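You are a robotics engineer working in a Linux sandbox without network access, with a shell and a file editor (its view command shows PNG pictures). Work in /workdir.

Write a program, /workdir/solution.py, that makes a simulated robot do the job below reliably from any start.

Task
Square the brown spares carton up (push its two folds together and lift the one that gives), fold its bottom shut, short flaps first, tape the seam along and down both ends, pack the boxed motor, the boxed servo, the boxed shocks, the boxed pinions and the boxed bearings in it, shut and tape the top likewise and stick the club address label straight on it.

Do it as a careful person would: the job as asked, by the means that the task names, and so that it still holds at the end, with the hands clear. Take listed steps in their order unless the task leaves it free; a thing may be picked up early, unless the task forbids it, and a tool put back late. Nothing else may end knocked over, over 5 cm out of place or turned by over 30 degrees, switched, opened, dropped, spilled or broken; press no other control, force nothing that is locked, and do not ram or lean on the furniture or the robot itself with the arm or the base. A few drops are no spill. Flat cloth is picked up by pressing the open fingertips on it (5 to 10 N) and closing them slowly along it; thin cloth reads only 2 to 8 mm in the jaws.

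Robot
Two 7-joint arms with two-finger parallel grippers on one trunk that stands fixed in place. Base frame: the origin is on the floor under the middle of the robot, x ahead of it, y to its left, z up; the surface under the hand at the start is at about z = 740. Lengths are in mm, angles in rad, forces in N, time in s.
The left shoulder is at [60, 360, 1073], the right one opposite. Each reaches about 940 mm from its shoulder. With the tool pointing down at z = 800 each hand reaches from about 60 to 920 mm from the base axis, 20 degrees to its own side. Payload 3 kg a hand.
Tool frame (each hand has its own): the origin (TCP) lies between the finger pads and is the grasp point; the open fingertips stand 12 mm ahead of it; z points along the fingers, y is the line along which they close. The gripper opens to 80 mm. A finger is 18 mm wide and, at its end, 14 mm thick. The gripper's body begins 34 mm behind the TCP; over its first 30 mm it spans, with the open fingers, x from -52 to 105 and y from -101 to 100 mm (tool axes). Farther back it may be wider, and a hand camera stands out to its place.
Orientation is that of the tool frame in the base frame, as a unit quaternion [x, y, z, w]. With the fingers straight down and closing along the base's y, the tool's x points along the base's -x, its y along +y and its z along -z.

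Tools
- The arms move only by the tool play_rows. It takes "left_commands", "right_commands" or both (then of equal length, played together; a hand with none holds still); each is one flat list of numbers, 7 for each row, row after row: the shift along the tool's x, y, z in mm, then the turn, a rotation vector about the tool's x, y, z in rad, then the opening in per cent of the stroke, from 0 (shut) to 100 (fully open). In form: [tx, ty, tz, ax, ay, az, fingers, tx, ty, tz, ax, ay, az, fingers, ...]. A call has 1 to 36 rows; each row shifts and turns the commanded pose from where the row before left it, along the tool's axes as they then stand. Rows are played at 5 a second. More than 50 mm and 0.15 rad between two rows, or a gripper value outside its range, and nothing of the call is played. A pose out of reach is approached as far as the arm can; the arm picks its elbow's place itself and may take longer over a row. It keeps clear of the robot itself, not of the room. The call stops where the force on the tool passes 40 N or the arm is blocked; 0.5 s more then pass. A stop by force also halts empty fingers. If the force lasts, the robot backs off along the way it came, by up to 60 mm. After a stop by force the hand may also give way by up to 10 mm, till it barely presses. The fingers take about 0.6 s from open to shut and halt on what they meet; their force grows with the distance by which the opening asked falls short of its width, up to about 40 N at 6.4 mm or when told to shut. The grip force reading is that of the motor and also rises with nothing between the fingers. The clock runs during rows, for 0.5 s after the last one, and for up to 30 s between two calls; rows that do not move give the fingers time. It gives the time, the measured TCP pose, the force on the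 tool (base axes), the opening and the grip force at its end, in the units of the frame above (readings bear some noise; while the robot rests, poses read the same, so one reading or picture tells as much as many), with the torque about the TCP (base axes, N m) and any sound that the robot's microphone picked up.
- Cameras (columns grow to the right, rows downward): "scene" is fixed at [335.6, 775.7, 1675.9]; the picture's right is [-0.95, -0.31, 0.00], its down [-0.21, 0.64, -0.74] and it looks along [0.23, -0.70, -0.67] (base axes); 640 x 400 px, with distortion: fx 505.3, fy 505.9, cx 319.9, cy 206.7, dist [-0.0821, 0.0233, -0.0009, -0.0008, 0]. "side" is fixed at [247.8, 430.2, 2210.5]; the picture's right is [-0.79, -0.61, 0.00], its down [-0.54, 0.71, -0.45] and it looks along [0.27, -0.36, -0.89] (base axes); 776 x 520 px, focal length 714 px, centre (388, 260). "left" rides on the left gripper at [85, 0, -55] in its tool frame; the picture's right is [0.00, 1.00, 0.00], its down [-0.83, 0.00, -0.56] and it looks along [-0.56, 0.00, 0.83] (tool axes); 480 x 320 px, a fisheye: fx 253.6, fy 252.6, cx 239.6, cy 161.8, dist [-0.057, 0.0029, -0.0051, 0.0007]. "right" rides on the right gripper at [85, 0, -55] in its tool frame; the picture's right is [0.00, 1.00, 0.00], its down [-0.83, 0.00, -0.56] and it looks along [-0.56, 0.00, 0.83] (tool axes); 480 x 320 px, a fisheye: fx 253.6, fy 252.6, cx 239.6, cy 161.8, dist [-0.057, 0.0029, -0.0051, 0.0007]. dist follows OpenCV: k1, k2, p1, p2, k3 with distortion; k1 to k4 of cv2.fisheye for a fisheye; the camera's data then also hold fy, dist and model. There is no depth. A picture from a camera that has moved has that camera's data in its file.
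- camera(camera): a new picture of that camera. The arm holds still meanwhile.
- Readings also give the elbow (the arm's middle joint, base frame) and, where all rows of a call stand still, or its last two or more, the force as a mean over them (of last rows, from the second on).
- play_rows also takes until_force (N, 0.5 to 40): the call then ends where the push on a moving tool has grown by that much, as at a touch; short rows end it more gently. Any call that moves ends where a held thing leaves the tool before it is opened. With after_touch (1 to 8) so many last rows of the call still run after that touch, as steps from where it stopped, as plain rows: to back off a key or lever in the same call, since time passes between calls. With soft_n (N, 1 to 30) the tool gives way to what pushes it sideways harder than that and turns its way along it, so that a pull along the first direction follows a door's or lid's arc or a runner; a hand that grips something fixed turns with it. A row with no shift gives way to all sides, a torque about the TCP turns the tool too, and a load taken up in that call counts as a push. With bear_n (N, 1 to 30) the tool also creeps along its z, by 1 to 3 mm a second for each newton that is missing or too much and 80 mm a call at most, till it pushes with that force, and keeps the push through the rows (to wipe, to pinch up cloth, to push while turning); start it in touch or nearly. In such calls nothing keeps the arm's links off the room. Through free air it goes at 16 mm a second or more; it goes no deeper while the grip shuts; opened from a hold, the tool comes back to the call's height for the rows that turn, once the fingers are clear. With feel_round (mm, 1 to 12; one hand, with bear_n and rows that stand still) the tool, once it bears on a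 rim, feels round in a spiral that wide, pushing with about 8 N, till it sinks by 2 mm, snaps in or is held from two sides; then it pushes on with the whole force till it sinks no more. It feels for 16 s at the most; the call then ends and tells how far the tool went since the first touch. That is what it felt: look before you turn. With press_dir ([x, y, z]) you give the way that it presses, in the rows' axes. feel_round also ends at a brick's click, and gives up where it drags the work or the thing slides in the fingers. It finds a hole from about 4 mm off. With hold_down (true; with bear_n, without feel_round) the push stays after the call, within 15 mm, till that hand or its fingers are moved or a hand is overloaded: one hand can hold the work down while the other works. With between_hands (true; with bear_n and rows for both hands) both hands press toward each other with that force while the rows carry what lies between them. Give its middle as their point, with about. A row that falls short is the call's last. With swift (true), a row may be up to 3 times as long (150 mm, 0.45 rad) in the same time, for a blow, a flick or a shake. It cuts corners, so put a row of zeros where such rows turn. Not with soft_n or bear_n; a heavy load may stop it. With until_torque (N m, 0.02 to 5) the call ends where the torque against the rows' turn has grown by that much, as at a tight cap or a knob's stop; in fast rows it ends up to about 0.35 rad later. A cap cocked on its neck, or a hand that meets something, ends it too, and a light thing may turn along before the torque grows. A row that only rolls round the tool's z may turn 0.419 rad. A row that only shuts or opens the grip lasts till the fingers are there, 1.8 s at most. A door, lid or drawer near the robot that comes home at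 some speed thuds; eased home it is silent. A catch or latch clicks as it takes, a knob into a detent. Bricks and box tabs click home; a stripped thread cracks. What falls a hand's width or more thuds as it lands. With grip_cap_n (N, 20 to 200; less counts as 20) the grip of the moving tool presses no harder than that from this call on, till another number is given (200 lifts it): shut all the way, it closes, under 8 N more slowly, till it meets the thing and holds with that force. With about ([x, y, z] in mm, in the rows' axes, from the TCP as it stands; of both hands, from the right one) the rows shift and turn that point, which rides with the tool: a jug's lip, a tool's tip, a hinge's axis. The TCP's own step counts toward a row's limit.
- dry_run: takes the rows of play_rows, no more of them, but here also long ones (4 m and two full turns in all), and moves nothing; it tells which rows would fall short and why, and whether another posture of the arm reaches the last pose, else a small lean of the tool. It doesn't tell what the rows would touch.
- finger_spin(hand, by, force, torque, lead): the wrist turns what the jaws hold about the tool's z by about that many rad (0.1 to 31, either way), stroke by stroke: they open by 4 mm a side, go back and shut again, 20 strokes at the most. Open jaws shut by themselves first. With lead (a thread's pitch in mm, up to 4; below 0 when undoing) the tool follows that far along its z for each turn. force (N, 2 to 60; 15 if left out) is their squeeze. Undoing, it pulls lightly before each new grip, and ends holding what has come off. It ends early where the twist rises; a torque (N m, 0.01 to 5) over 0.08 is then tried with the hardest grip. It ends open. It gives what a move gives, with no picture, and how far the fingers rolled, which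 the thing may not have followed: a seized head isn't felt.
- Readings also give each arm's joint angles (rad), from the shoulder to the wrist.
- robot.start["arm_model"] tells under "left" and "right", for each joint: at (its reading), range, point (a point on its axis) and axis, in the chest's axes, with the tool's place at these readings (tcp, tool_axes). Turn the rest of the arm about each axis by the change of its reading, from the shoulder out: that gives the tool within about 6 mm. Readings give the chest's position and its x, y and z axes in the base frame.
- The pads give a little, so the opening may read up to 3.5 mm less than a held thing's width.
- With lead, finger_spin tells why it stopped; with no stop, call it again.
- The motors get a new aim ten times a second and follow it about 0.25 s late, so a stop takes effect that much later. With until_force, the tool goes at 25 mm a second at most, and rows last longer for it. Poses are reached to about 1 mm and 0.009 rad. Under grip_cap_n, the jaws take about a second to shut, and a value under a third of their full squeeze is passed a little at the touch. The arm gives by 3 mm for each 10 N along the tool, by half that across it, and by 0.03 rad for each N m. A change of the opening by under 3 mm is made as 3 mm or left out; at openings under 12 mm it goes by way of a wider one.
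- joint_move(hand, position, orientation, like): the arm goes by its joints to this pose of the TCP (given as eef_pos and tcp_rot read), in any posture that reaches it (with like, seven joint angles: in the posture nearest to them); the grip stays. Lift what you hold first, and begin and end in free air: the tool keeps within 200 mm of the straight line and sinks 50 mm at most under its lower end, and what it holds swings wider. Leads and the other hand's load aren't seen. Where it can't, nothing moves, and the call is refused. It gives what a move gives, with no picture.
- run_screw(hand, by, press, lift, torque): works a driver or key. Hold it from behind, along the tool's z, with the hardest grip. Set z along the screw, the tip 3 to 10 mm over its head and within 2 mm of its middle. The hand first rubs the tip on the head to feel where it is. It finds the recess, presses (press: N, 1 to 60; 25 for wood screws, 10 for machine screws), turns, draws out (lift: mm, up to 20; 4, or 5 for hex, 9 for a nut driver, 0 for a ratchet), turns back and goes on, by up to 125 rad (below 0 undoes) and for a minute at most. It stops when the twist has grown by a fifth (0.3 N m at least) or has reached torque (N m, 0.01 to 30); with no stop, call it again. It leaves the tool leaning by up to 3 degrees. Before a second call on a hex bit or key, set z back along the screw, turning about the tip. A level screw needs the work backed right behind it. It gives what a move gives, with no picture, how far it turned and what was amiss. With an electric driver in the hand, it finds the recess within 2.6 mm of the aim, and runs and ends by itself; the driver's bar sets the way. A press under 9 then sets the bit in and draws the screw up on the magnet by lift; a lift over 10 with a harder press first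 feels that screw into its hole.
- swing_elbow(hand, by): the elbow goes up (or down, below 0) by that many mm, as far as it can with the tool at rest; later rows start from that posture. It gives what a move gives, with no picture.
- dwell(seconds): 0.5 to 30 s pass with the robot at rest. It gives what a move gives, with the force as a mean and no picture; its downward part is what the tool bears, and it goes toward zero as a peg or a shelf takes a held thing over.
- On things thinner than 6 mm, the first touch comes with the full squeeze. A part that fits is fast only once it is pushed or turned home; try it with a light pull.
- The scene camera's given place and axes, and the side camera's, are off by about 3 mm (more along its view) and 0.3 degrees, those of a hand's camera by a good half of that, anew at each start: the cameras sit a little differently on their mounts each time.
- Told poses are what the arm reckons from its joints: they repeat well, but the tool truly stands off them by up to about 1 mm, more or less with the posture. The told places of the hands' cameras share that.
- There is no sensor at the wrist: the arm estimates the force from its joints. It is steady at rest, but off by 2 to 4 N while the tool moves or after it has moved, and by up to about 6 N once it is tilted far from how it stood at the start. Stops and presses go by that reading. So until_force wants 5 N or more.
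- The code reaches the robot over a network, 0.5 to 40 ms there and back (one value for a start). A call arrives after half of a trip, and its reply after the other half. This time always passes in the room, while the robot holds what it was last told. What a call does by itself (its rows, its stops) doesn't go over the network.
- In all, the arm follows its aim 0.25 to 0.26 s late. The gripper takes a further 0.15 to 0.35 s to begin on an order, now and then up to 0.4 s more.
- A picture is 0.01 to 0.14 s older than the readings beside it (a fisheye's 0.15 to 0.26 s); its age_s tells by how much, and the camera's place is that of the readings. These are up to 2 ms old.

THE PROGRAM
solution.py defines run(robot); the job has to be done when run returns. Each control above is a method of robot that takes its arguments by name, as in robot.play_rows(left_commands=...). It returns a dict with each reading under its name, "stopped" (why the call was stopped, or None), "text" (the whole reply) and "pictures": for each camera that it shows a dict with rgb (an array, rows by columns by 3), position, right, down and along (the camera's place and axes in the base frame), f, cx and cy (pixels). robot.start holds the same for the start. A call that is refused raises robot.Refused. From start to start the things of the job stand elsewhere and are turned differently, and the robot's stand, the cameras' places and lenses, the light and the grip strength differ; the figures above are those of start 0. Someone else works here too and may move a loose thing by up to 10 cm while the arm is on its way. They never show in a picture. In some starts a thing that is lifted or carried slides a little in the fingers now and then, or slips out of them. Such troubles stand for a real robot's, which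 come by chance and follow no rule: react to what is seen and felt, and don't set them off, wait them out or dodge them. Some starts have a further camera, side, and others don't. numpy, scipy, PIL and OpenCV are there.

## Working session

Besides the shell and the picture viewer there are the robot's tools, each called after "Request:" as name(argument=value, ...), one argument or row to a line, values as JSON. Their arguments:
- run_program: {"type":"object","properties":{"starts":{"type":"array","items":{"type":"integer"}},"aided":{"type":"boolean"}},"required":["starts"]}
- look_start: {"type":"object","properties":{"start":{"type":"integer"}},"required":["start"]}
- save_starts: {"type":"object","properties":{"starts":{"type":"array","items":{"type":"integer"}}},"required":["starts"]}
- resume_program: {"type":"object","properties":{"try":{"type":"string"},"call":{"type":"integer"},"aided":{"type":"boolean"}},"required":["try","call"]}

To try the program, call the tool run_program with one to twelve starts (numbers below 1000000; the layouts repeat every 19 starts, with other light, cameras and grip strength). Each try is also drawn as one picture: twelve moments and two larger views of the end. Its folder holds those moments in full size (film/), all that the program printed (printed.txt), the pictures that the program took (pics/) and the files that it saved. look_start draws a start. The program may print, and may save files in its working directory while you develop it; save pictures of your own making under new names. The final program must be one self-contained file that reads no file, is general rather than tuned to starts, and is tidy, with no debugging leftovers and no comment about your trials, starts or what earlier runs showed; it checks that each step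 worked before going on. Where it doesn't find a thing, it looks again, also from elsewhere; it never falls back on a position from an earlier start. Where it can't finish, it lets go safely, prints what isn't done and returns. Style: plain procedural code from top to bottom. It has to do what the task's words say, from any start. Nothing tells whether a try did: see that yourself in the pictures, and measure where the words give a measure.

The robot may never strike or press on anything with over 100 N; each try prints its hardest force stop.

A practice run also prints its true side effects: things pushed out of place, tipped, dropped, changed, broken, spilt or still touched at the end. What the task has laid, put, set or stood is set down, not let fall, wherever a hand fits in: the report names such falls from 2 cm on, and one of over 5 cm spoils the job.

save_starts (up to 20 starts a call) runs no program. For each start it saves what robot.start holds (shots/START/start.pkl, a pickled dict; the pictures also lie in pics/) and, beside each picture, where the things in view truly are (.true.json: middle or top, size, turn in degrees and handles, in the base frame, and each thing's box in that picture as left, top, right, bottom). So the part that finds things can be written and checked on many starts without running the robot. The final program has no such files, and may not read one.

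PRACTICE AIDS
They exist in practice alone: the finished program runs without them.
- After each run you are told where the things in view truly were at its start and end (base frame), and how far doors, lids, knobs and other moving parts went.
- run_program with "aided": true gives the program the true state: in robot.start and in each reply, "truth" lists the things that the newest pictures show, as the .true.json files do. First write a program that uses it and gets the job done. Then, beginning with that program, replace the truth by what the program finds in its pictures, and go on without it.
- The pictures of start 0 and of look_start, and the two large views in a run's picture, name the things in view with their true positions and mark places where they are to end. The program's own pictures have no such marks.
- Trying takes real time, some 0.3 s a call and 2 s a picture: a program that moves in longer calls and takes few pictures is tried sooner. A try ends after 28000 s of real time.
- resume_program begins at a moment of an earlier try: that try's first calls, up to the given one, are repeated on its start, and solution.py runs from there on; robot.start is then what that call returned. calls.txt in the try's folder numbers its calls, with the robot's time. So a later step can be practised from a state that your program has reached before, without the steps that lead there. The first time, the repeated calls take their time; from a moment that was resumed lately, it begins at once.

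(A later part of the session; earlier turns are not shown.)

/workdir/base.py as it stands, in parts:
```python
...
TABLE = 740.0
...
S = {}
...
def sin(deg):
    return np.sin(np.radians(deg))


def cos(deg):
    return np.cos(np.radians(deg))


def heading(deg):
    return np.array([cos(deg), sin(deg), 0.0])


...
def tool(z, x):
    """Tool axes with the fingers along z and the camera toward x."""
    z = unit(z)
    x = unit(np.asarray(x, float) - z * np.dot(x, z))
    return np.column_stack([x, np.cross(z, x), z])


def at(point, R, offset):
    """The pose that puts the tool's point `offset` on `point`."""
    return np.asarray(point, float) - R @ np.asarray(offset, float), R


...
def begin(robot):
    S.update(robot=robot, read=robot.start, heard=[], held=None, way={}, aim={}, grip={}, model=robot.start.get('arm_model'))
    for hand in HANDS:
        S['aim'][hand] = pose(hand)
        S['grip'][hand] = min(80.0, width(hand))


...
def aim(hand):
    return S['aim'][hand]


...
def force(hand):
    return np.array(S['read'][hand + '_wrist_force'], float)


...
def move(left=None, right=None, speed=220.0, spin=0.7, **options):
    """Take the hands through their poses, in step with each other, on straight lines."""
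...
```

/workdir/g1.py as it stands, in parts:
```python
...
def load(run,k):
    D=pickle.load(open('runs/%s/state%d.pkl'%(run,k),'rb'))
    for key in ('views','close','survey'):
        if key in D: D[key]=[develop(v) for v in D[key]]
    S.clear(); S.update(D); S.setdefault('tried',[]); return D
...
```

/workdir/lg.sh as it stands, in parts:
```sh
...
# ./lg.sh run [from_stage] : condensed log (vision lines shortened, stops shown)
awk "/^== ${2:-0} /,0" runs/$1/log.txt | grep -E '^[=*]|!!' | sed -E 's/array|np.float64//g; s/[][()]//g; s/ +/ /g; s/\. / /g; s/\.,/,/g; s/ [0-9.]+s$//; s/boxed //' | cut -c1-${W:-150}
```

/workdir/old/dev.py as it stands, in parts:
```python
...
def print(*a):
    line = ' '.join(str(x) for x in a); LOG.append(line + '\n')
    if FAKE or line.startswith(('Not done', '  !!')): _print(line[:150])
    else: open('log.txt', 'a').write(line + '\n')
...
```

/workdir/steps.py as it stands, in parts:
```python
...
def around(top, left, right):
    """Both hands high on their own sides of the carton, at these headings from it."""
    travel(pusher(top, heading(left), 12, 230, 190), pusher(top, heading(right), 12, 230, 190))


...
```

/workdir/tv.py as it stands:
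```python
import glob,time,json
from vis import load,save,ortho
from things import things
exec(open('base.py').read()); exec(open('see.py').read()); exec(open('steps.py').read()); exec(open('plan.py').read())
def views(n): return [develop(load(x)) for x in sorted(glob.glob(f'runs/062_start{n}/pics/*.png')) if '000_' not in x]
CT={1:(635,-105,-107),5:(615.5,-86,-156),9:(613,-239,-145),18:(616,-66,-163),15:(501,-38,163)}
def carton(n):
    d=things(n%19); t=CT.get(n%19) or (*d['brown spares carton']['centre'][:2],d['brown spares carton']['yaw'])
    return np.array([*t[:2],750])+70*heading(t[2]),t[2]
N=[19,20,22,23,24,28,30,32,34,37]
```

```bash
cd /workdir && for d in runs/090_* runs/091_* runs/092_*; do echo -n "${d:5:3}_${d: -3} L$((10#${d: -3} % 19)): "; sed -n '/^== 2/,/^== 3/p' $d/log.txt | grep -E 'squeeze:3|square_up:23' | head -3 | sed -E 's/^ [0-9]+ [a-z_]+:[0-9]+ //; s/ w[0-9.]+//g; s/!!.*/!!/' | tr '\n' '|'; sed -n '/^== 2/,/squeeze/p' $d/log.txt | grep '^\* carton' | tail -1 | sed -E 's/\(750.*err//; s/array//; s/np.float64//' | cut -c9-90; done
```

```text
090_152 L0: L1,12,3 R0,-14,0  |L0,11,2 R0,-13,2  |L1,0,0 R-1,1,18  | [ 540. -143.  750.] -90.0 19.15  None 0.7s
090_167 L15: L1,16,2 R-1,-18,0  |L1,16,2 R0,-16,2  |L2,-1,-3 R-3,-1,16  | [ 520. -114.  750.] 270.5 20.66  None 0.6s
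090_168 L16: L0,11,2 R-2,-14,2  |L1,10,0 R-1,-13,2  |L-1,-2,-2 R-5,-3,19  | [ 544. -128.  750.] -92.0 13.19  None 0.6s
090_169 L17: L-4,15,5 R1,-14,0  |L-3,14,4 R2,-12,2  |L0,-3,4 R1,2,20  | [ 542. -185.  750.] -89.5 14.88  None 0.7s
090_170 L18: L-2,16,2 R1,-17,2  |L0,13,2 R0,-14,2  |L-1,2,2 R-4,-1,20  | [541. -92. 750.] -90.5 21.75  None 0.7s
090_171 L0: L-2,16,4 R-1,-13,0  |L-1,15,1 R-1,-12,1  |L-3,2,1 R-5,0,21  | [ 542. -144.  750.] -91.5 18.41  None 0.6s
090_172 L1: L-1,14,2 R2,-14,1  |L-1,15,3 R3,-12,2  |L0,0,2 R-2,-1,24  | [ 538. -198.  750.] -89.5 15.21  None 0.7s
090_173 L2: L0,16,3 R0,-13,-1  |L1,14,0 R-1,-12,0  |L0,1,0 R-3,-1,20  | [ 544. -150.  750.] -90.5 15.86  None 0.6s
090_174 L3: L-1,17,2 R0,-15,0  |L0,14,1 R0,-12,1  |L-1,-1,1 R-2,1,17  | [544. -87. 750.] -91.0 13.71  None 0.6s
090_175 L4: L-3,16,4 R2,-15,-1  |L-1,16,4 R2,-11,1  |L0,-2,-2 R2,2,19  | [ 536. -195.  750.] -88.5 18.89  None 0.7s
090_176 L5: L0,13,4 R1,-16,3  |L-1,13,3 R-1,-13,3  |L0,-3,0 R-2,0,21  | [513. -98. 750.] -91.5 19.87  None 0.7s
090_177 L6: L-1,11,2 R1,-11,0  |L-1,10,2 R2,-10,0  |L0,-1,2 R-3,0,21  | [ 542. -148.  750.] -89.5 19.95  None 0.7s
091_178 L7: L-1,12,2 R0,-13,-1  |L-3,14,2 R0,-16,2  |L1,0,-1 R0,0,20  | [ 544. -194.  750.] -89.5 16.11  None 0.7s
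091_179 L8: L1,12,2 R-1,-12,0  |L1,12,2 R-1,-11,1  |L0,0,1 R-3,1,23  | [ 544. -152.  750.] -92.0 22.2  None 0.7s
091_180 L9: L-2,14,4 R-1,-13,2  |L0,12,3 R1,-10,3  |L0,1,1 R-5,2,23  | [ 523. -252.  750.] -89.5 23.1  None 0.6s
091_181 L10: L0,14,0 R1,-12,1  |L0,12,0 R3,-12,2  |L-2,-1,-1 R-7,2,27  | [ 494. -188.  750.] -90.5 18.34  None 1.2s
091_182 L11: L-1,13,2 R1,-14,0  |L0,14,2 R0,-12,1  |L-1,0,-2 R-5,-1,23  | [ 540. -294.  750.] -90.0 17.67  None 1.0s
091_183 L12: L-2,15,1 R0,-13,1  |L-2,14,0 R0,-14,1  |L0,-3,-1 R-2,0,21  | [ 501. -199.  750.] -89.5 18.32  None 0.7s
091_184 L13: L-1,10,3 R-1,-10,1  |L1,12,2 R-1,-11,2  |L2,-1,-1 R-2,0,17  | [548. -56. 750.] -91.5 19.03  None 0.7s
091_185 L14: L-3,13,3 R1,-13,1  |L-3,11,3 R1,-11,2  |L-2,-1,0 R-2,0,24  | [ 502. -269.  750.] -89.5 22.51  None 0.7s
091_186 L15: L2,16,2 R0,-10,1  |L4,14,1 R-1,-12,2  |L0,0,1 R-3,1,23  | [ 528. -115.  750.] 268.5 15.35  None 0.6s
091_187 L16: L-3,14,2 R5,-13,0  |L-3,12,2 R2,-12,2  |L-2,-1,-1 R2,0,20  | [ 540. -132.  750.] -88.5 15.85  None 0.7s
091_188 L17: L0,16,4 R-2,-14,1  |L2,13,2 R-1,-14,2  |L2,-2,0 R-6,1,21  | [ 544. -183.  750.] -91.0 17.92  None 0.7s
091_189 L18: L0,16,3 R-2,-14,1  |L0,14,3 R-2,-11,2  |L0,0,0 R-5,1,18  | [541. -93. 750.] -91.0 13.89  None 0.7s
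092_182 L11: L0,13,3 R1,-14,0 C[543,-224,742] y-90 t0 rw=2 |L0,15,2 R1,-19,2 C[543,-222,755] y-90 t8 rw=2 |L-1,0,0 R0,0,0 C[543,-217,742] y-90 t0 rw=12 !!| [ 539. -294.  750.] -89.5 18.07  (([-3.,  1.,  0.]), (-0.5)) 0.7s
092_183 L12: L-1,10,3 R2,-14,-2 rw=2 |L-2,10,4 R0,-10,-3 rw=21 |L1,-7,6 R0,1,22 rw=98 | [ 498. -197.  750.] -89.0 18.96  (([-161.,    9.,    0.]), (19.0)) 0.7s
092_185 L14: L-3,15,3 R1,-18,2 C[499,-200,742] y-90 t0 rw=2 |L-2,12,2 R1,-14,3 C[499,-200,742] y-90 t0 rw=21 |L-2,0,-1 R-4,0,25 C[499,-197,742] y-89 t0 rw=99 | [ 500. -269.  750.] -89.5 22.59  (([ 1., -0.,  0.]), (-0.5)) 1.2s
092_190 L0: L-1,14,2 R1,-14,0 C[547,-70,742] y-91 t0 |L-2,14,2 R1,-11,1 C[547,-71,742] y-91 t0 |L0,1,1 R0,0,20 C[547,-68,742] y-91 t0 | [ 542. -140.  750.] -91.0 14.54  (([  -6.,  -72., -138.]), (0.0)) 0.6s
092_198 L8: L1,12,2 R1,-12,0 rw=2 |L1,12,1 R2,-11,2 rw=21 |L-1,-2,2 R-4,2,25 rw=99 | [ 546. -150.  750.] -92.0 7.67  (([-1.,  2.,  0.]), (0.0)) 0.7s
092_199 L9: L0,16,5 R-1,-18,0  |L-2,16,5 R-2,-15,4  |L1,-1,-1 R-5,0,22  | [ 519. -256.  750.] -90.5 20.17  (([ -94.,  -17., -138.]), (54.5)) 0.7s
092_200 L10: L-2,12,2 R0,-13,-1 C[496,-117,742] y-91 t0 rw=2 |L0,14,2 R-1,-17,1 C[496,-114,754] y-91 t7 rw=2 |L0,0,1 R-2,0,21 C[496,-113,742] y-91 t0 rw=98 | [ 490. -187.  750.] -91.0 21.1  (([-4.,  1.,  0.]), (0.0)) 0.6s
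092_201 L11: L0,13,3 R1,-14,0 C[540,-226,742] y-90 t0 rw=2 |L1,12,2 R0,-12,1 C[540,-226,742] y-90 t0 rw=21 |L0,1,0 R-6,2,21 C[539,-223,742] y-89 t0 rw=99 | [ 539. -295.  750.] -89.5 19.74  (([ 0., -1.,  0.]), (0.5)) 1.3s
092_202 L12: L-2,12,6 R0,-12,0 C[496,-126,742] y-89 t0 |L-3,12,6 R1,-10,0 C[496,-126,742] y-89 t0 |L-1,2,4 R-3,1,23 C[496,-122,742] y-89 t0 | [ 494. -196.  750.] -89.0 22.26  (([  -2.,  -70., -138.]), (0.0)) 0.7s
092_204 L14: L-2,14,0 R1,-16,-2 C[502,-198,742] y-90 t0 rw=2 |L-2,14,0 R0,-13,0 C[502,-199,742] y-90 t0 rw=21 |L-2,-2,0 R-7,1,23 C[502,-196,742] y-90 t0 rw=99 | [ 501. -268.  750.] -90.5 22.26  (([ 0., -1.,  0.]), (-0.5)) 0.7s
092_220 L11: L-1,10,4 R0,-9,-1 rw=2 |L-1,11,2 R0,-13,1 rw=2 |L-2,2,3 R1,0,0 rw=11 !!| [ 540. -293.  750.] -90.5 17.72  (([-2.,  2.,  0.]), (-0.5)) 0.9s
092_223 L14: L-2,14,2 R-3,-15,1 C[499,-197,742] y-90 t0 |L-1,13,1 R0,-13,2 C[500,-197,742] y-90 t0 |L0,2,-3 R-4,0,24 C[499,-193,742] y-90 t0 | [ 496. -268.  750.] -89.5 17.62  (([  -2.,  -68., -138.]), (-0.5)) 0.6s
```

```bash
cd /workdir && sed -n '/^== 2/,$p' runs/092_start198/log.txt | grep -v 'thumb nut' | cut -c1-200 | tail -32; ls runs/092_start198 | head -80
```

```text
* carton [ 546. -150.  750.] -92.0 7.67 (750, 0, 0, 0) err (array([-1.,  2.,  0.]), np.float64(0.0)) 0.7s
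 90 rest:6 L0,0,1 w79.7 R2,0,3 w80.1 rw=2 
 91 around:2 L0,0,1 w47.8 R2,-1,1 w47.9 rw=2 
 92 square_up:19 L0,0,1 w47.8 R2,-2,1 w47.9 rw=2 
 93 square_up:20 L0,0,0 w47.8 R1,1,2 w47.9 rw=2 
 94 squeeze:3 L1,12,2 w47.6 R1,-12,0 w47.9 rw=2 
 95 square_up:23 L1,12,1 w47.8 R2,-11,2 w47.9 rw=21 
 96 square_up:23 L-1,-2,2 w47.8 R-4,2,25 w47.8 rw=99 
 97 square_up:24 L0,-1,2 w47.8 R-4,0,24 w47.8 rw=99 
 98 square_up:25 L-1,-2,2 w47.8 R2,1,4 w47.9 rw=134 
 99 square_up:26 L-1,-2,2 w47.8 R2,1,3 w47.9 rw=134 
 100 square_up:27 L0,-2,2 w47.8 R2,2,2 w48.1 rw=124 
 101 square_up:28 L0,-2,2 w47.8 R0,2,6 w47.9 rw=95 
 102 square_up:29 L0,-2,2 w47.8 R1,-1,0 w47.9 rw=91 
 103 lift_hands:3 L0,-2,2 w47.8 R1,0,0 w47.9 rw=91 
 104 f:1 L0,-1,0 w79.7 R2,0,0 w80.1 rw=91 
 105 photos_from:5 L0,-1,1 w79.7 R2,0,1 w80.1 rw=91 
* carton [456. -86. 888.] -90.0 9.25 (888, 0, 0, -4) err (array([-93.,  -5.,   0.]), np.float64(2.0)) 1.2s
 108 f:1 L1,0,0 w79.7 R2,0,1 w80.1 rw=91 
 109 photos_from:5 L1,0,0 w79.7 R2,0,1 w80.1 rw=91 
* carton [ 364. -148.  750.] -90.0 7.77 (750, 0, 0, 0) err (array([-185.,  -67., -138.]), np.float64(2.0)) 1.8s
 112 f:1 L-1,-1,0 w79.7 R2,0,-1 w80.1 rw=91 
 113 photos_from:5 L0,-1,0 w79.7 R3,0,-2 w80.1 rw=91 
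* carton [ 393. -102.  888.] -180.0 12.71 (888, 0, 0, 0) err (array([-156.,  -15.,    0.]), np.float64(-89.0)) 3.3s
 116 f:1 L1,0,-1 w79.7 R2,-1,0 w80.1 C[549,-88,742] y-91 t0 rw=91 
 117 photos_from:5 L0,0,-1 w79.7 R2,-1,0 w80.1 C[549,-88,742] y-91 t0 rw=91 
* carton [290. -70. 750.] -270.0 10.44 (750, 0, 0, 0) err (array([-259.,   17., -138.]), np.float64(1.0)) 2.6s
* FAILED Failed('the carton does not look as it should')
 120 draw_back:6 L0,0,0 w79.7 R2,-1,0 w80.1 C[549,-88,742] y-91 t0 rw=91 
 121 draw_back:8 L-1,0,-1 w79.7 R1,-1,0 w80.1 C[549,-88,742] y-91 t0 rw=91 
 122 rest:6 L0,0,1 w79.7 R2,2,-1 w80.1 C[549,-88,742] y-91 t0 rw=91 
 123 posture:3 L0,0,1 w79.7 R2,0,1 w80.1 C[549,-88,742] y-91 t0 rw=91 
calls.txt
film
film.png
fit0009.pkl
fit0089.pkl
fit0107.pkl
fit0111.pkl
fit0115.pkl
fit0119.pkl
log.txt
pic0004_left.pkl
pic0005_right.pkl
pic0008_left.pkl
pic0009_right.pkl
pic0014_left.pkl
pic0028_left.pkl
pic0042_left.pkl
pic0056_left.pkl
pic0071_right.pkl
pic0088_left.pkl
pic0089_right.pkl
pic0106_left.pkl
pic0107_right.pkl
pic0110_left.pkl
pic0111_right.pkl
pic0114_left.pkl
pic0115_right.pkl
pic0118_left.pkl
pic0119_right.pkl
pics
printed.txt
solution.py
state0.pkl
state1.pkl
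state2.pkl
```

```bash
cd /workdir && cat pv.py && python3 - <<'E'
import pickle, numpy as np, cv2
ims=[]
for run,ns in (('092_start198',(88,89,106,107)),('092_start182',(136,137))):
    import glob
    for n in ns:
        f=glob.glob('runs/%s/pic%04d_*.pkl'%(run,n))[0]
        ims.append(pickle.load(open(f,'rb'))[0]['rgb'])
m=np.vstack([np.hstack(ims[i:i+2]) for i in (0,2,4)])
cv2.imwrite('v/a.png',m[...,::-1])
E
```

```text
import pickle,glob,sys,numpy as np
from PIL import Image
# pv.py run n1 n2 ... : montage of pictures by call number
run=sys.argv[1]; f=[glob.glob('runs/%s/pic%04d_*.pkl'%(run,int(n)))[0] if ':' not in n else glob.glob('runs/%s/pic%04d_*.pkl'%(n.split(':')[0],int(n.split(':')[1])))[0] for n in sys.argv[2:]]
cols=min(3,len(f)) if len(f)!=4 else 2
W=Image.new('RGB',(480*cols,320*((len(f)+cols-1)//cols)))
for i,x in enumerate(f): W.paste(Image.fromarray(pickle.load(open(x,'rb'))[0]['rgb']),(480*(i%cols),320*(i//cols)))
W.save('v/a.png')
```

View /workdir/v/a.png

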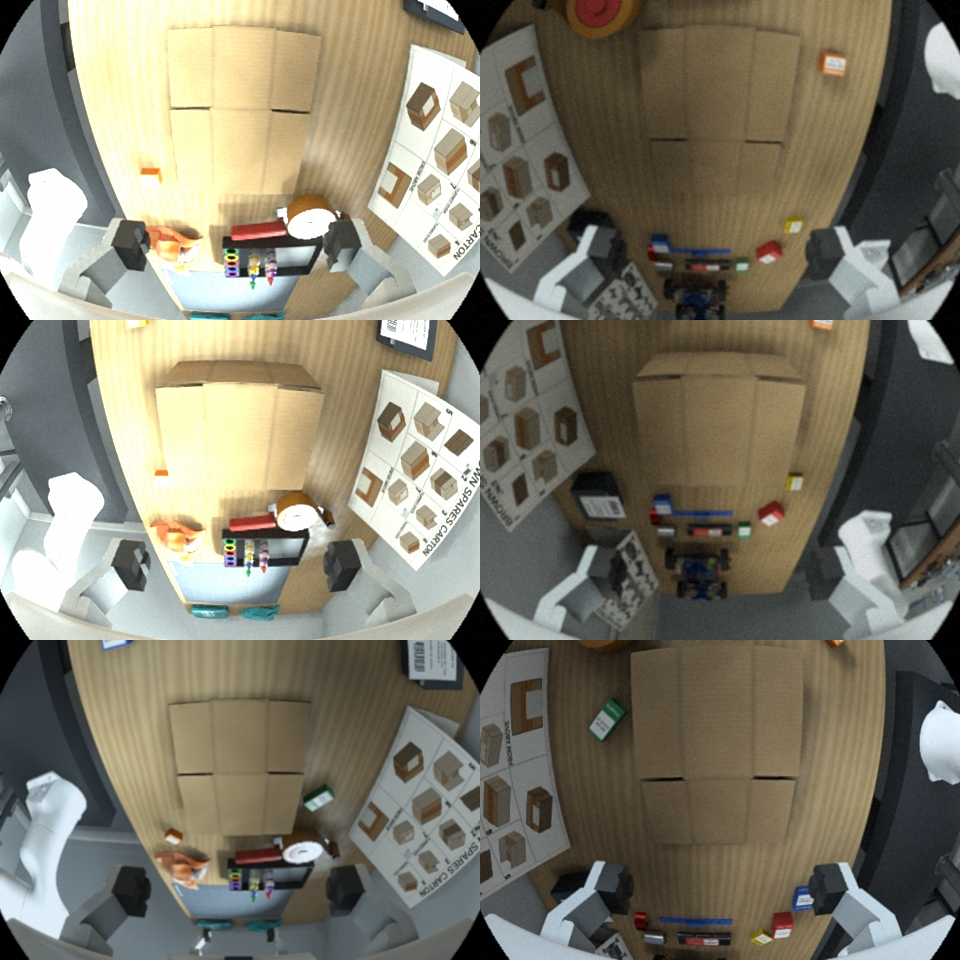

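```bash
cd /workdir && cat cset.py bench.py; du -sh runs; df -h . | tail -1; ls runs/08[6-9]_* -d | wc -l; for r in 085 086 087 088 089 090 091 092; do echo $r $(ls runs/${r}_*/fit*.pkl 2>/dev/null | wc -l); done
```

```text
# picture, state, true centre, yaw
U=(567,-78.5,843)
CSET=[('064_start8/pics/110','FLAT_ON_TABLE',(546.5,-152,750),-92),('064_start8/pics/136','SQUARED',(549,-83,888),-92),
('064_start8/pics/153','OPEN',(558,-75,912),88),('064_start8/pics/169','OPEN',(545,-73,912),0),('064_start8/pics/184','SPREAD',(545,-71,912),-2),
('064_start8/pics/204','HALF_SHUT',(546,-73,912),-1),('064_start8/pics/221','SHUT',(544,-66,912),-1),('067_start8/pics/299','TAPED',(545,-66,912),-1),
('067_start8/pics/316','OPEN',(550,-75,843),-1)]+[('067_start8/pics/%d'%k,'SPREAD',U,-3) for k in (340,364,387,391,414,437,479,483)]+[('067_start8/pics/502','HALF_SHUT',(566,-80,843),-4)]
# benchmark: best score near the truth against best score elsewhere (coarse stage)
import sys,pickle,re
exec(open('tv.py').read())
def pk(run,n): 
    v,T=pickle.load(open(glob.glob('runs/%s/pic%04d_*.pkl'%(run,n))[0],'rb')); return v,T
def cases(pattern='0[67]*'):
    out=[]
    for f in sorted(glob.glob('runs/%s/fit*.pkl'%pattern)):
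        run,n=f.split('/')[1],int(f[-8:-4]); c,near,span,yaws,t=pickle.load(open(f,'rb'))
        if span>200 or t is None or run=='068_start24' or len(glob.glob('runs/%s/pic%04d_left.pkl'%(run,n-1)))==0: continue
        if np.linalg.norm((t[0]-near)[:2])>100 or abs(wrap(t[1]-np.mean(yaws),180))>np.ptp(yaws)/2 or np.ptp(yaws)>30: continue
        out.append((run,n,c,near,span,yaws,t))
    return out
def tables(views,c,near,span,yaws,step=3.0):
    shapes={s:carton_edges(*s) for s in c}; level=np.mean([e[...,2].mean() for e in shapes.values()]); shapes={s:e-level*Z for s,e in shapes.items()}
    centre=np.array([*near[:2],level]); size=max(abs(np.vstack(s)[...,:2]).max() for s in shapes.values())*1.3+15; middle=round(size/step)
    for yaw in yaws:
        R,scores=rot(Z,yaw),dict.fromkeys(shapes,0)
        for view in views:
            layers,eye=line_maps(view,plane(centre,size+span,step,yaw),step),(view['position']-centre)@R
            for key,shape in shapes.items():
                cells=[(eye+(part-eye)*eye[2]/(eye[2]-part[...,2:]))[...,:2]/step+middle for part in shape]
                for layer,kernel in zip(layers,line_stencil(cells,2*middle+1,step)): scores[key]=scores[key]+cv2.matchTemplate(layer,kernel,cv2.TM_CCORR)/len(views)
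        for key,t in scores.items():
            g=(np.arange(len(t))-(len(t)-1)/2)*step; yield key,yaw,t,centre[:2]+g[None,:,None]*R[:2,0]+g[:,None,None]*R[:2,1]
def margin(case,V):
    run,n,c,near,span,yaws,t=case; good,bad=-1,-1
    for key,yaw,tb,P in tables(V,c,near,span,yaws):
        d=np.linalg.norm(P-t[0][:2],axis=-1); ok=(d<12)&(key[0]==t[0][2])&(abs(wrap(yaw-t[1],180))<6.1)
        if ok.any(): good=max(good,tb[ok].max())
        far=(d>=15)|(key[0]!=t[0][2])
        bad=max(bad,tb[far].max())
    return good,bad
12G	runs
/dev/vda        252G   14G   68G  17% /
42
085 14
086 223
087 0
088 258
089 306
090 282
091 330
092 256
```

```bash
cd /workdir && for d in runs/088_* runs/089_* runs/090_* runs/091_* runs/092_*; do echo -n "${d:5:3}_${d: -3}: "; grep '^\* carton' $d/log.txt | sed -E 's/^\* carton \[[^]]*\] [-0-9.]+ ([-0-9.]+) \(([0-9]+).*/\2:\1/' | awk -F: '{printf "%s%.0f ", ($1==750?"F":$1==888?"T":$1==912?"o":"u"), $2}'; echo; done | cut -c1-170
```

```text
088_123: F9 F11 F16 T17 o25 o23 o31 o38 o29 o28 o26 u27 u39 u42 u36 u36 u35 u38 u37 u33 u21 u20 u14 
088_133: F13 F15 F12 T17 o20 o24 o31 o39 o28 o30 u26 u36 u43 u41 u40 u39 u39 u39 u32 u25 u21 u18 
088_134: F13 F15 F17 F18 F16 T22 o29 o26 o40 o40 o30 o37 u33 u42 u45 u43 u43 u44 u43 u44 u36 u29 u32 u25 
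088_136: F11 F15 F16 T23 o26 o22 o34 o40 o30 o28 o27 o27 
088_137: F7 F15 F18 T24 o25 o29 o36 o42 o26 o34 u31 u40 u49 u46 u46 u45 u45 u44 u34 u27 u31 u24 
088_141: F14 F19 T22 o25 o27 o36 o36 o27 o33 u30 u41 u45 u45 u46 u45 u45 u44 u45 u37 u28 u29 u24 
088_144: F11 F16 F19 T24 o26 o26 o41 o40 o28 o37 u27 u39 u45 u45 u44 u44 u45 u44 u35 u27 u27 u28 u26 u34 u26 
088_145: F11 F17 F20 T24 o31 o30 o37 o44 o27 o27 o28 o32 u36 u43 u44 u45 u45 u44 u44 u45 u44 u37 u29 u28 u27 u30 u30 u32 u26 
088_146: F9 F14 F20 T24 o21 o19 o30 o39 o28 o29 o29 u25 u34 u46 u44 u43 u43 u44 u41 u37 u24 u25 u20 
088_148: F7 
088_150: F9 F16 F14 T21 o22 o22 o36 o40 o30 o35 u27 u35 u37 u40 u40 u42 u39 u40 u40 u39 u39 u41 u42 u41 u33 u25 u30 u31 u30 u29 u24 
088_151: F6 F8 F13 F18 T22 o18 o12 o21 o35 o15 o18 u15 u26 u32 u33 u33 u32 u32 u35 u35 u16 u15 u14 u13 
089_136: F10 F15 F16 T23 o26 o22 o33 o38 o27 o27 o27 o29 o27 o27 o28 o28 o27 o27 o27 o26 u29 u39 u47 u47 u45 u44 u45 u44 u44 u45 u45 u37 u24 u25 u23 u16 
089_148: F7 F13 F11 F14 T17 o23 o24 o31 o37 o27 o31 u31 u38 u41 u42 u41 u44 u40 u41 u33 u25 u26 u20 
089_152: F15 F21 F20 T22 o26 o27 o38 o44 o27 o30 u30 u42 u48 u49 u48 u46 u49 u47 u47 u47 u49 
089_154: F11 F15 F15 T15 o25 o25 o33 o40 o28 o27 u28 u41 u45 u44 u44 u43 u42 u42 u36 u23 u23 u16 
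089_156: F8 F15 F18 T23 o22 o25 o35 o40 o27 o34 u26 u39 u45 u43 u43 u43 u42 u43 u42 u43 u42 u34 u27 u28 u21 
089_158: F11 F15 F19 T23 o25 o28 o33 o40 o30 o34 u32 u41 u45 u44 u43 u45 u44 u43 u37 u27 u30 u26 
089_159: F11 F16 F18 T16 o26 o25 o38 o36 o25 o37 u29 u40 u43 u38 u38 u37 u39 u37 u32 u24 u32 u26 
089_160: F14 F17 F18 F18 T14 o26 o26 o38 o38 o27 o28 o27 o27 o31 o27 o28 o28 o27 o28 o27 o28 o27 o29 o29 u26 u41 u44 u44 u43 u42 u41 u42 u42 u35 u24 u24 u15 
089_161: F9 F13 F16 T15 o21 o18 o26 o33 o28 o27 o29 u22 u38 u37 u37 u36 u36 u38 u39 u34 u23 u22 u16 
089_162: F10 F16 F17 T13 o27 o28 o35 o34 o27 o27 o29 u27 u42 u41 u36 u39 u37 u36 u37 u36 u37 u32 u22 u19 u14 
089_164: F12 F16 F18 T18 o30 o30 o41 o41 o26 o28 o35 o36 o35 o36 u32 u42 u41 u42 u41 u41 u41 u41 u35 u27 u31 u24 
089_166: F15 F23 F20 F24 T26 o27 o30 o34 o42 o32 o33 o36 u32 u40 u47 u45 u44 u44 u44 u45 u36 u24 u31 u22 
090_152: F15 F22 F19 T23 o28 o30 o38 o41 o29 o30 u30 u41 u47 u46 u46 u44 u45 u45 u35 u24 u26 u22 
090_167: F10 F16 F18 F21 T22 o27 o29 o37 o42 o29 o32 u33 u46 u49 u49 u49 u48 u48 u46 u37 u24 u26 u20 
090_168: F9 F13 F13 T16 o24 o22 o36 o36 o28 o32 u29 u37 u41 u42 u41 u41 u41 u39 u40 u39 u38 u35 u26 u28 u21 
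090_169: F9 F15 F15 T20 o23 o24 o36 o37 o29 o31 u27 u40 u40 u41 u41 u41 u42 u42 u41 u42 u40 u42 u35 u25 u23 u18 
090_170: F9 F13 F19 F22 T24 o27 o26 o35 o44 o30 o37 u30 u39 u47 u45 u44 u46 u47 u43 u43 u44 u42 u37 u28 u31 u26 
090_171: F14 F20 F18 T26 o25 o20 o35 o43 o31 o37 u28 u40 u47 u45 u45 u45 u43 u43 u36 u26 u34 u26 
090_172: F16 F17 F15 T18 o19 o21 o23 o33 o21 o25 o24 o23 o18 u21 u31 u38 u40 u40 u41 u38 u39 u38 u32 u20 u13 u10 
090_173: F9 F12 F16 T20 o23 o24 o34 o42 o29 o35 u28 u41 u43 u41 u41 u40 u40 u40 u36 u26 u30 u24 
090_174: F10 F14 F14 T16 o27 o26 o34 o40 o29 o30 u31 u40 u43 u42 u42 u41 u40 u41 u41 u34 u26 u28 u23 
090_175: F10 F16 F19 T21 o28 o30 o37 o41 o30 o33 u34 u41 u43 u41 u44 u41 u41 u41 u34 u27 u29 u20 
090_176: F11 F14 F18 F20 T22 o27 o26 o35 o41 o30 o31 u30 u40 u46 u46 u46 u45 u46 u45 u37 u26 u26 u18 
090_177: F14 F16 F20 T22 o27 o32 o35 o44 o33 o35 u31 u41 u45 u46 u46 u45 u44 u45 u36 u27 u27 u19 
091_178: F14 F18 F16 T19 o23 o24 o30 o36 o29 o25 u26 u40 u48 u43 u45 u42 u44 u43 u41 u43 u44 u32 u23 u15 u13 
091_179: F18 F22 T22 o29 o31 o38 o36 o30 o32 u36 u43 u48 u48 u48 u48 u48 u49 u48 u48 u37 u28 u30 u22 
091_180: F9 F19 F23 T24 o30 o26 o36 o43 o27 o28 o37 u31 u41 u48 u47 u48 u46 u48 u46 u40 u26 u27 u27 u27 u32 u25 
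091_181: F12 F15 F18 T22 o23 o27 o32 o39 o28 o29 o30 o29 o27 u28 u40 u45 u44 u44 u44 u42 u42 u40 u33 u21 u23 u21 u15 
091_182: F9 F19 F18 T23 o25 o28 o37 o42 o31 o32 u30 u38 u46 u46 u46 u45 u44 u43 u44 u44 u45 u45 u36 u23 u26 u19 
091_183: F10 F15 F18 T23 o27 o28 o31 o36 o28 o29 o29 o29 o29 o28 o30 o30 u30 u40 u44 u44 u43 u43 u43 u43 u42 u42 u43 u42 u42 u35 u26 u24 u18 
091_184: F11 F15 F19 T22 o32 o26 o38 o42 o30 o36 u29 u40 u47 u48 u46 u47 u46 u45 u39 u25 u33 u24 
091_185: F12 F-2 F16 F23 T23 o29 o30 o36 o37 o30 o28 o32 u29 u43 u48 u46 u44 u44 u43 u45 u36 u23 u24 u23 u23 u21 u18 
091_186: F10 F15 F14 F15 T17 o26 o24 o35 o33 o16 o18 o18 o19 o19 o16 o18 o17 o19 o18 o19 o19 o28 o30 o29 o29 o28 u24 u36 u36 u36 u38 u36 u35 u35 u34 u35 u35 u30 u19 u26 u
091_187: F11 F15 F16 T24 o29 o24 o29 o41 o39 o27 o36 u30 u40 u46 u46 u47 u44 u47 u46 u36 u28 u31 u26 
091_188: F16 F20 F18 T23 o29 o30 o37 o41 o30 o35 u32 u41 u44 u48 u45 u46 u44 u46 u44 u36 u26 u30 u24 
091_189: F6 F13 F12 F14 T11 o21 o25 o31 o35 o28 o26 o25 o26 o27 o26 u27 u30 u32 u33 u33 u32 u33 u31 u33 u33 u33 u31 u32 u31 u31 u29 u25 u26 u18 
092_182: F10 F19 F18 T9 F15 F15 F15 F16 F15 F17 F16 F16 F16 F16 
092_183: F10 F15 F19 T22 o29 o28 o31 o35 o31 o31 o28 u30 u40 u44 u42 u42 u42 u41 u43 u34 u24 u25 u18 
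092_185: F11 F-0 F15 F23 T22 o29 o29 o37 o40 o29 o31 o29 u30 u41 u46 u46 u45 u45 u45 u46 u45 u44 u44 u44 u36 u22 u25 u17 
092_190: F9 F15 F15 T20 o21 o17 o34 o37 o18 o31 u22 u34 u36 u34 u34 u32 u34 u33 u32 u32 u32 u33 u30 u20 u27 u22 
092_198: F3 F8 T9 F8 T13 F10 
092_199: F8 F15 F20 T21 o23 o21 o31 o39 o27 o27 o27 u23 u38 u45 u45 u45 u45 u45 u45 u37 u17 u20 u14 
092_200: F12 F15 F21 T23 o28 o30 o37 o40 o27 o26 o34 u35 u43 u47 u45 u45 u45 u43 u43 u36 u26 u30 u22 
092_201: F13 F19 F20 T26 o28 o29 o38 o44 o30 o38 u33 u41 u46 u42 u40 u41 u42 u41 u41 u41 u42 u40 u33 u26 u34 u28 
092_202: F13 F18 F22 T25 o24 o29 o35 o43 o30 o31 o35 u33 u42 u46 u47 u48 u48 u48 u47 u38 u28 u29 u24 
092_204: F14 F19 F22 T23 o28 o33 o38 o38 o27 o27 o34 u30 u44 u44 u42 u38 u39 u38 u38 u34 u25 u32 u26 
092_220: F11 F18 F18 F8 F7 T8 T8 o7 T5 o7 o6 T5 T6 T6 T6 T6 T6 
092_223: F12 F14 F14 F18 T19 o20 o18 o28 o34 o23 o24 o20 u19 u35 u40 u42 u42 u42 u42 u41 u33 u20 u14 u12 
```

```bash
cd /workdir && cat > exp_sq.py <<'E'

import sys
def tr():
    d = {t['name'][19:].strip(): t for t in S['read'].get('truth', []) if t['name'].startswith('brown spares carton')}
    c = d.get('', {})
    return 'rw %.1f tilt %.1f L%s R%s' % (d.get('right wall', {}).get('now', -99), c.get('tilt', -99), np.round(force('left')).astype(int), np.round(force('right')).astype(int))
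def trial(centre, u, inw, za=0, zb=0, la=2, lb=10, tmax=8):
    base = (centre - 70 * u) * [1, 1, 0] + TABLE * Z
    corner = [-9, 0, 12]
    stay = lambda t: at(base + (inw - 100) * u + (1.5 + za + 16 * sin(la)) * Z, tool(-Z * cos(la) + u * sin(la), -u), corner)
    def give(t):
        fold = base + 100 * u + (4.5 + zb) * Z + 140.5 * (cos(t) * u + sin(t) * Z)
        return at(fold - inw * u, tool(-Z * cos(lb) - u * sin(lb), u), corner)
    beside = lambda up: [(p + side * (7 + inw) * u + up * Z, R) for side, (p, R) in ((-1, stay(2)), (1, give(2)))]
    S['grip'].update(left=48, right=48)
    if aim('left')[0][2] > 900:
        around(base + 100 * Z, 90, -90); move(*beside(90))
    move(*beside(0), speed=100)
    move(stay(2), give(2), speed=15); a = tr()
    move([stay(t) for t in range(2, tmax + 1, 2)], [give(t) for t in range(2, tmax + 1, 2)], speed=20); b = tr()
    move([stay(t) for t in range(tmax, 1, -2)], [give(t) for t in range(tmax, 1, -2)], speed=20)
    move(*beside(0), speed=30)
    print(inw, za, zb, la, lb, '|', a, '|', b, '|', tr()[:8])
def run(robot):
    begin(robot)
    centre, u = np.array(CENTRE, float), heading(YAW)
    for t in TRIALS:
        try: trial(centre, u, *t)
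        except Missed as e: print(t, 'MISSED', str(e)[:80], tr())
E
cat > xs.sh <<'E'
#!/bin/bash
cd /workdir; cat base.py see.py steps.py exp_sq.py > solution.py; echo "$1" >> solution.py; python3 -m py_compile solution.py
E
chmod +x xs.sh; cp solution.py old/solution_092_dev.py; ./xs.sh "CENTRE, YAW, TRIALS = (539, -294, 750), -89.5, [(6,), (6,), (7,), (8,), (9,), (6,), (4,), (6,0,-2), (6,0,2), (6,2,0), (6,0,0,10), (6,0,0,2,20), (6,0,0,2,2), (5,)]"; sed -n 118,126p runs/092_start182/calls.txt | cut -c1-120
```

```text
118 244.8 s play_rows
119 245.8 s dwell
120 245.8 s camera
121 245.8 s camera
122 248.4 s play_rows
123 250.1 s play_rows
124 252.5 s play_rows
125 254.2 s play_rows
126 255.7 s play_rows
```

Request:
resume_program(
  try="092_start182",
  call=122,
  aided=true,
)

```text
start 182: the program ran to its end; ended at 339 s after 72 calls; force stops 0; side effects: none; picture: runs/093_start182/film.png
truly, at the start (base frame, mm): brown spares carton middle [520.0, -183.0, 742.0], turned -107.0 degrees; boxed motor middle [691.0, -30.0, 760.0], turned -114.0 degrees; brown spares carton inside top [477.0, -170.0, 813.0], turned -107.0 degrees; boxed servo middle [441.0, 39.0, 753.0], turned 172.0 degrees; boxed shocks middle [717.0, -210.0, 751.0], turned -28.0 degrees; boxed pinions middle [598.0, -18.0, 750.0], turned -13.0 degrees; boxed bearings middle [811.0, -107.0, 752.0], turned 22.0 degrees; club address label middle [836.0, 22.0, 815.0], turned -74.0 degrees; rear left buggy wheel middle [533.0, 265.0, 802.0], turned to -0.0 degrees (shut 0.0, open 360.0); long stick pack middle [578.0, 169.0, 752.0], turned 0.0 degrees; blue battery strap middle [598.0, 105.0, 747.0], turned 0.0 degrees; rear right buggy wheel middle [707.0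, 265.0, 802.0], turned to -0.0 degrees (shut 0.0, open 360.0); silver buggy motor middle [712.0, 171.0, 758.0], turned 0.0 degrees; red finned motor clamp middle [732.0, 107.0, 757.0], turned -90.0 degrees; brown spares carton back wall middle [479.0, -317.0, 751.0], turned to 178.0 degrees (shut 90.0, open 0.0); brown spares carton right wall middle [470.0, -346.0, 744.0], turned to 2.0 degrees (shut 90.0, open 0.0)
truly, at the end (base frame, mm): brown spares carton middle [540.0, -225.0, 742.0], turned -89.0 degrees; boxed motor middle [389.0, 109.0, 760.0], turned -180.0 degrees; brown spares carton inside top [495.0, -225.0, 813.0], turned -89.0 degrees; boxed servo middle [351.0, 20.0, 753.0], turned 0.0 degrees; boxed shocks middle [719.0, -360.0, 751.0], turned 135.0 degrees; boxed pinions middle [431.0, 169.0, 750.0], turned -45.0 degrees; boxed bearings middle [360.0, -511.0, 752.0], turned -45.0 degrees; club address label middle [836.0, 22.0, 815.0], turned -74.0 degrees; brown spares carton left wall middle [539.0, -194.0, 748.0], turned to 2.0 degrees (shut 90.0, open 0.0); brown spares carton right wall middle [542.0, -395.0, 744.0], turned to 2.0 degrees (shut 90.0, open 0.0); brown spares carton back wall middle [541.0, -364.0, 751.0], turned to 178.0 degrees (shut 90.0, open 0.0); brown spares carton left bottom flap middle [457.0, -195.0, 748.0], turned to 0.0 degrees (shut 90.0, open 0.0); brown spares carton right bottom flap middle [459.0, -396.0, 744.0], turned to -0.0 degrees (shut 90.0, open 0.0); brown spares carton left top flap middle [622.0, -193.0, 748.0], turned to 0.0 degrees (shut 90.0, open 0.0); brown spares carton right top flap middle [624.0, -394.0, 744.0], turned to 0.0 degrees (shut 90.0, open 0.0); brown spares carton back bottom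 flap middle [455.0, -365.0, 751.0], turned to 0.0 degrees (shut 90.0, open 0.0)
truly, parts that move: rear left buggy wheel turns from 0 (shut) to 360 (open) degrees: -0 at the start, -0 to -0 on the way, -0 at the end; rear right buggy wheel turns from 0 (shut) to 360 (open) degrees: -0 at the start, -0 to -0 on the way, -0 at the end; brown spares carton back wall turns from 90 (shut) to 0 (open) degrees: 178 at the start, 171.4 to 178 on the way, 178 at the end; brown spares carton right wall turns from 90 (shut) to 0 (open) degrees: 2 at the start, 2 to 8.6 on the way, 2 at the end; brown spares carton back bottom flap turns from 90 (shut) to 0 (open) degrees: 0 at the start, 0 to 0 on the way, 0 at the end; brown spares carton right bottom flap turns from 90 (shut) to 0 (open) degrees: -0 at the start, -0 to -0 on the way, -0 at the end; brown spares carton back top flap turns from 90 (shut) to 0 (open) degrees: 0 at the start, 0 to 0 on the way, 0 at the end; brown spares carton left top flap turns from 90 (shut) to 0 (open) degrees: 0 at the start, 0 to 0 on the way, 0 at the end
6 0 0 2 10 | rw 2.3 tilt 0.0 L[ 0 12  3] R[  1 -12   1] | rw 8.2 tilt 0.0 L[ 0 12  3] R[  0 -13   0] | rw 2.0 t
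6 0 0 2 10 | rw 2.3 tilt 0.0 L[-2 13  3] R[  1 -12   0] | rw 8.1 tilt 0.0 L[-2 13  3] R[  1 -14   0] | rw 2.0 t
7 0 0 2 10 | rw 2.4 tilt 0.0 L[-3 16  5] R[  1 -16  -1] | rw 8.6 tilt 0.0 L[-3 16  5] R[  2 -15   0] | rw 2.0 t
8 0 0 2 10 | rw 2.5 tilt 0.0 L[-3 18  6] R[  0 -19   0] | rw 8.6 tilt 0.0 L[-2 18  6] R[  1 -18   1] | rw 2.0 t
9 0 0 2 10 | rw 2.1 tilt 0.0 L[-3 20  4] R[  1 -18   1] | rw 8.2 tilt 0.0 L[-2 20  4] R[  1 -20   0] | rw 2.0 t
6 0 0 2 10 | rw 2.1 tilt 0.0 L[ 0 12  2] R[  1 -15   0] | rw 8.3 tilt 0.0 L[ 0 13  2] R[  1 -13   2] | rw 2.0 t
4 0 0 2 10 | rw 2.0 tilt 0.0 L[0 9 1] R[ 0 -9 -1] | rw 2.0 tilt 3.0 L[0 9 1] R[  0 -10   0] | rw 2.0 t
6 0 -2 2 10 | rw 2.0 tilt 0.0 L[ 0 12  2] R[  1 -13   0] | rw 2.0 tilt 3.0 L[ 0 12  2] R[  0 -15   0] | rw 2.0 t
6 0 2 2 10 | rw 2.0 tilt 0.0 L[ 0 12  1] R[  0 -14  -1] | rw 2.0 tilt 2.0 L[ 0 13  1] R[  1 -15   0] | rw 2.0 t
6 2 0 2 10 | rw 2.0 tilt 0.0 L[-2 13  5] R[ -1 -14   1] | rw 8.3 tilt 0.0 L[-1 13  4] R[  1 -14   0] | rw 2.0 t
6 0 0 10 10 | rw 2.0 tilt 0.0 L[-2 13  3] R[  1 -14   0] | rw 8.4 tilt 0.0 L[-2 14  3] R[  1 -13   1] | rw 2.0 t
6 0 0 2 20 | rw 2.0 tilt 0.0 L[-2 10  3] R[  2 -13   6] | rw 2.0 tilt 2.0 L[-2 13  4] R[  0 -14   0] | rw 2.0 t
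6 0 0 2 2 | rw 2.0 tilt 0.0 L[-2 16  4] R[  1 -14   1] | rw 8.2 tilt 0.0 L[-1 15  4] R[  1 -13   1] | rw 2.0 t
5 0 0 2 10 | rw 2.3 tilt 0.0 L[ 0 12  2] R[  1 -12   0] | rw 8.2 tilt 0.0 L[ 0 13  2] R[  0 -13   0] | rw 2.0 t
```

```bash
cd /workdir && ./xs.sh "CENTRE, YAW, TRIALS = (539, -294, 750), -89.5, [(i,za,zb,2,lb) for lb in (10,3) for i in (8,10,12) for za,zb in ((0,-2.5),(0,-1.2),(0,1.2),(0,2.5),(-1.2,0),(2,1.5))]"
```

```text
(no output)
```

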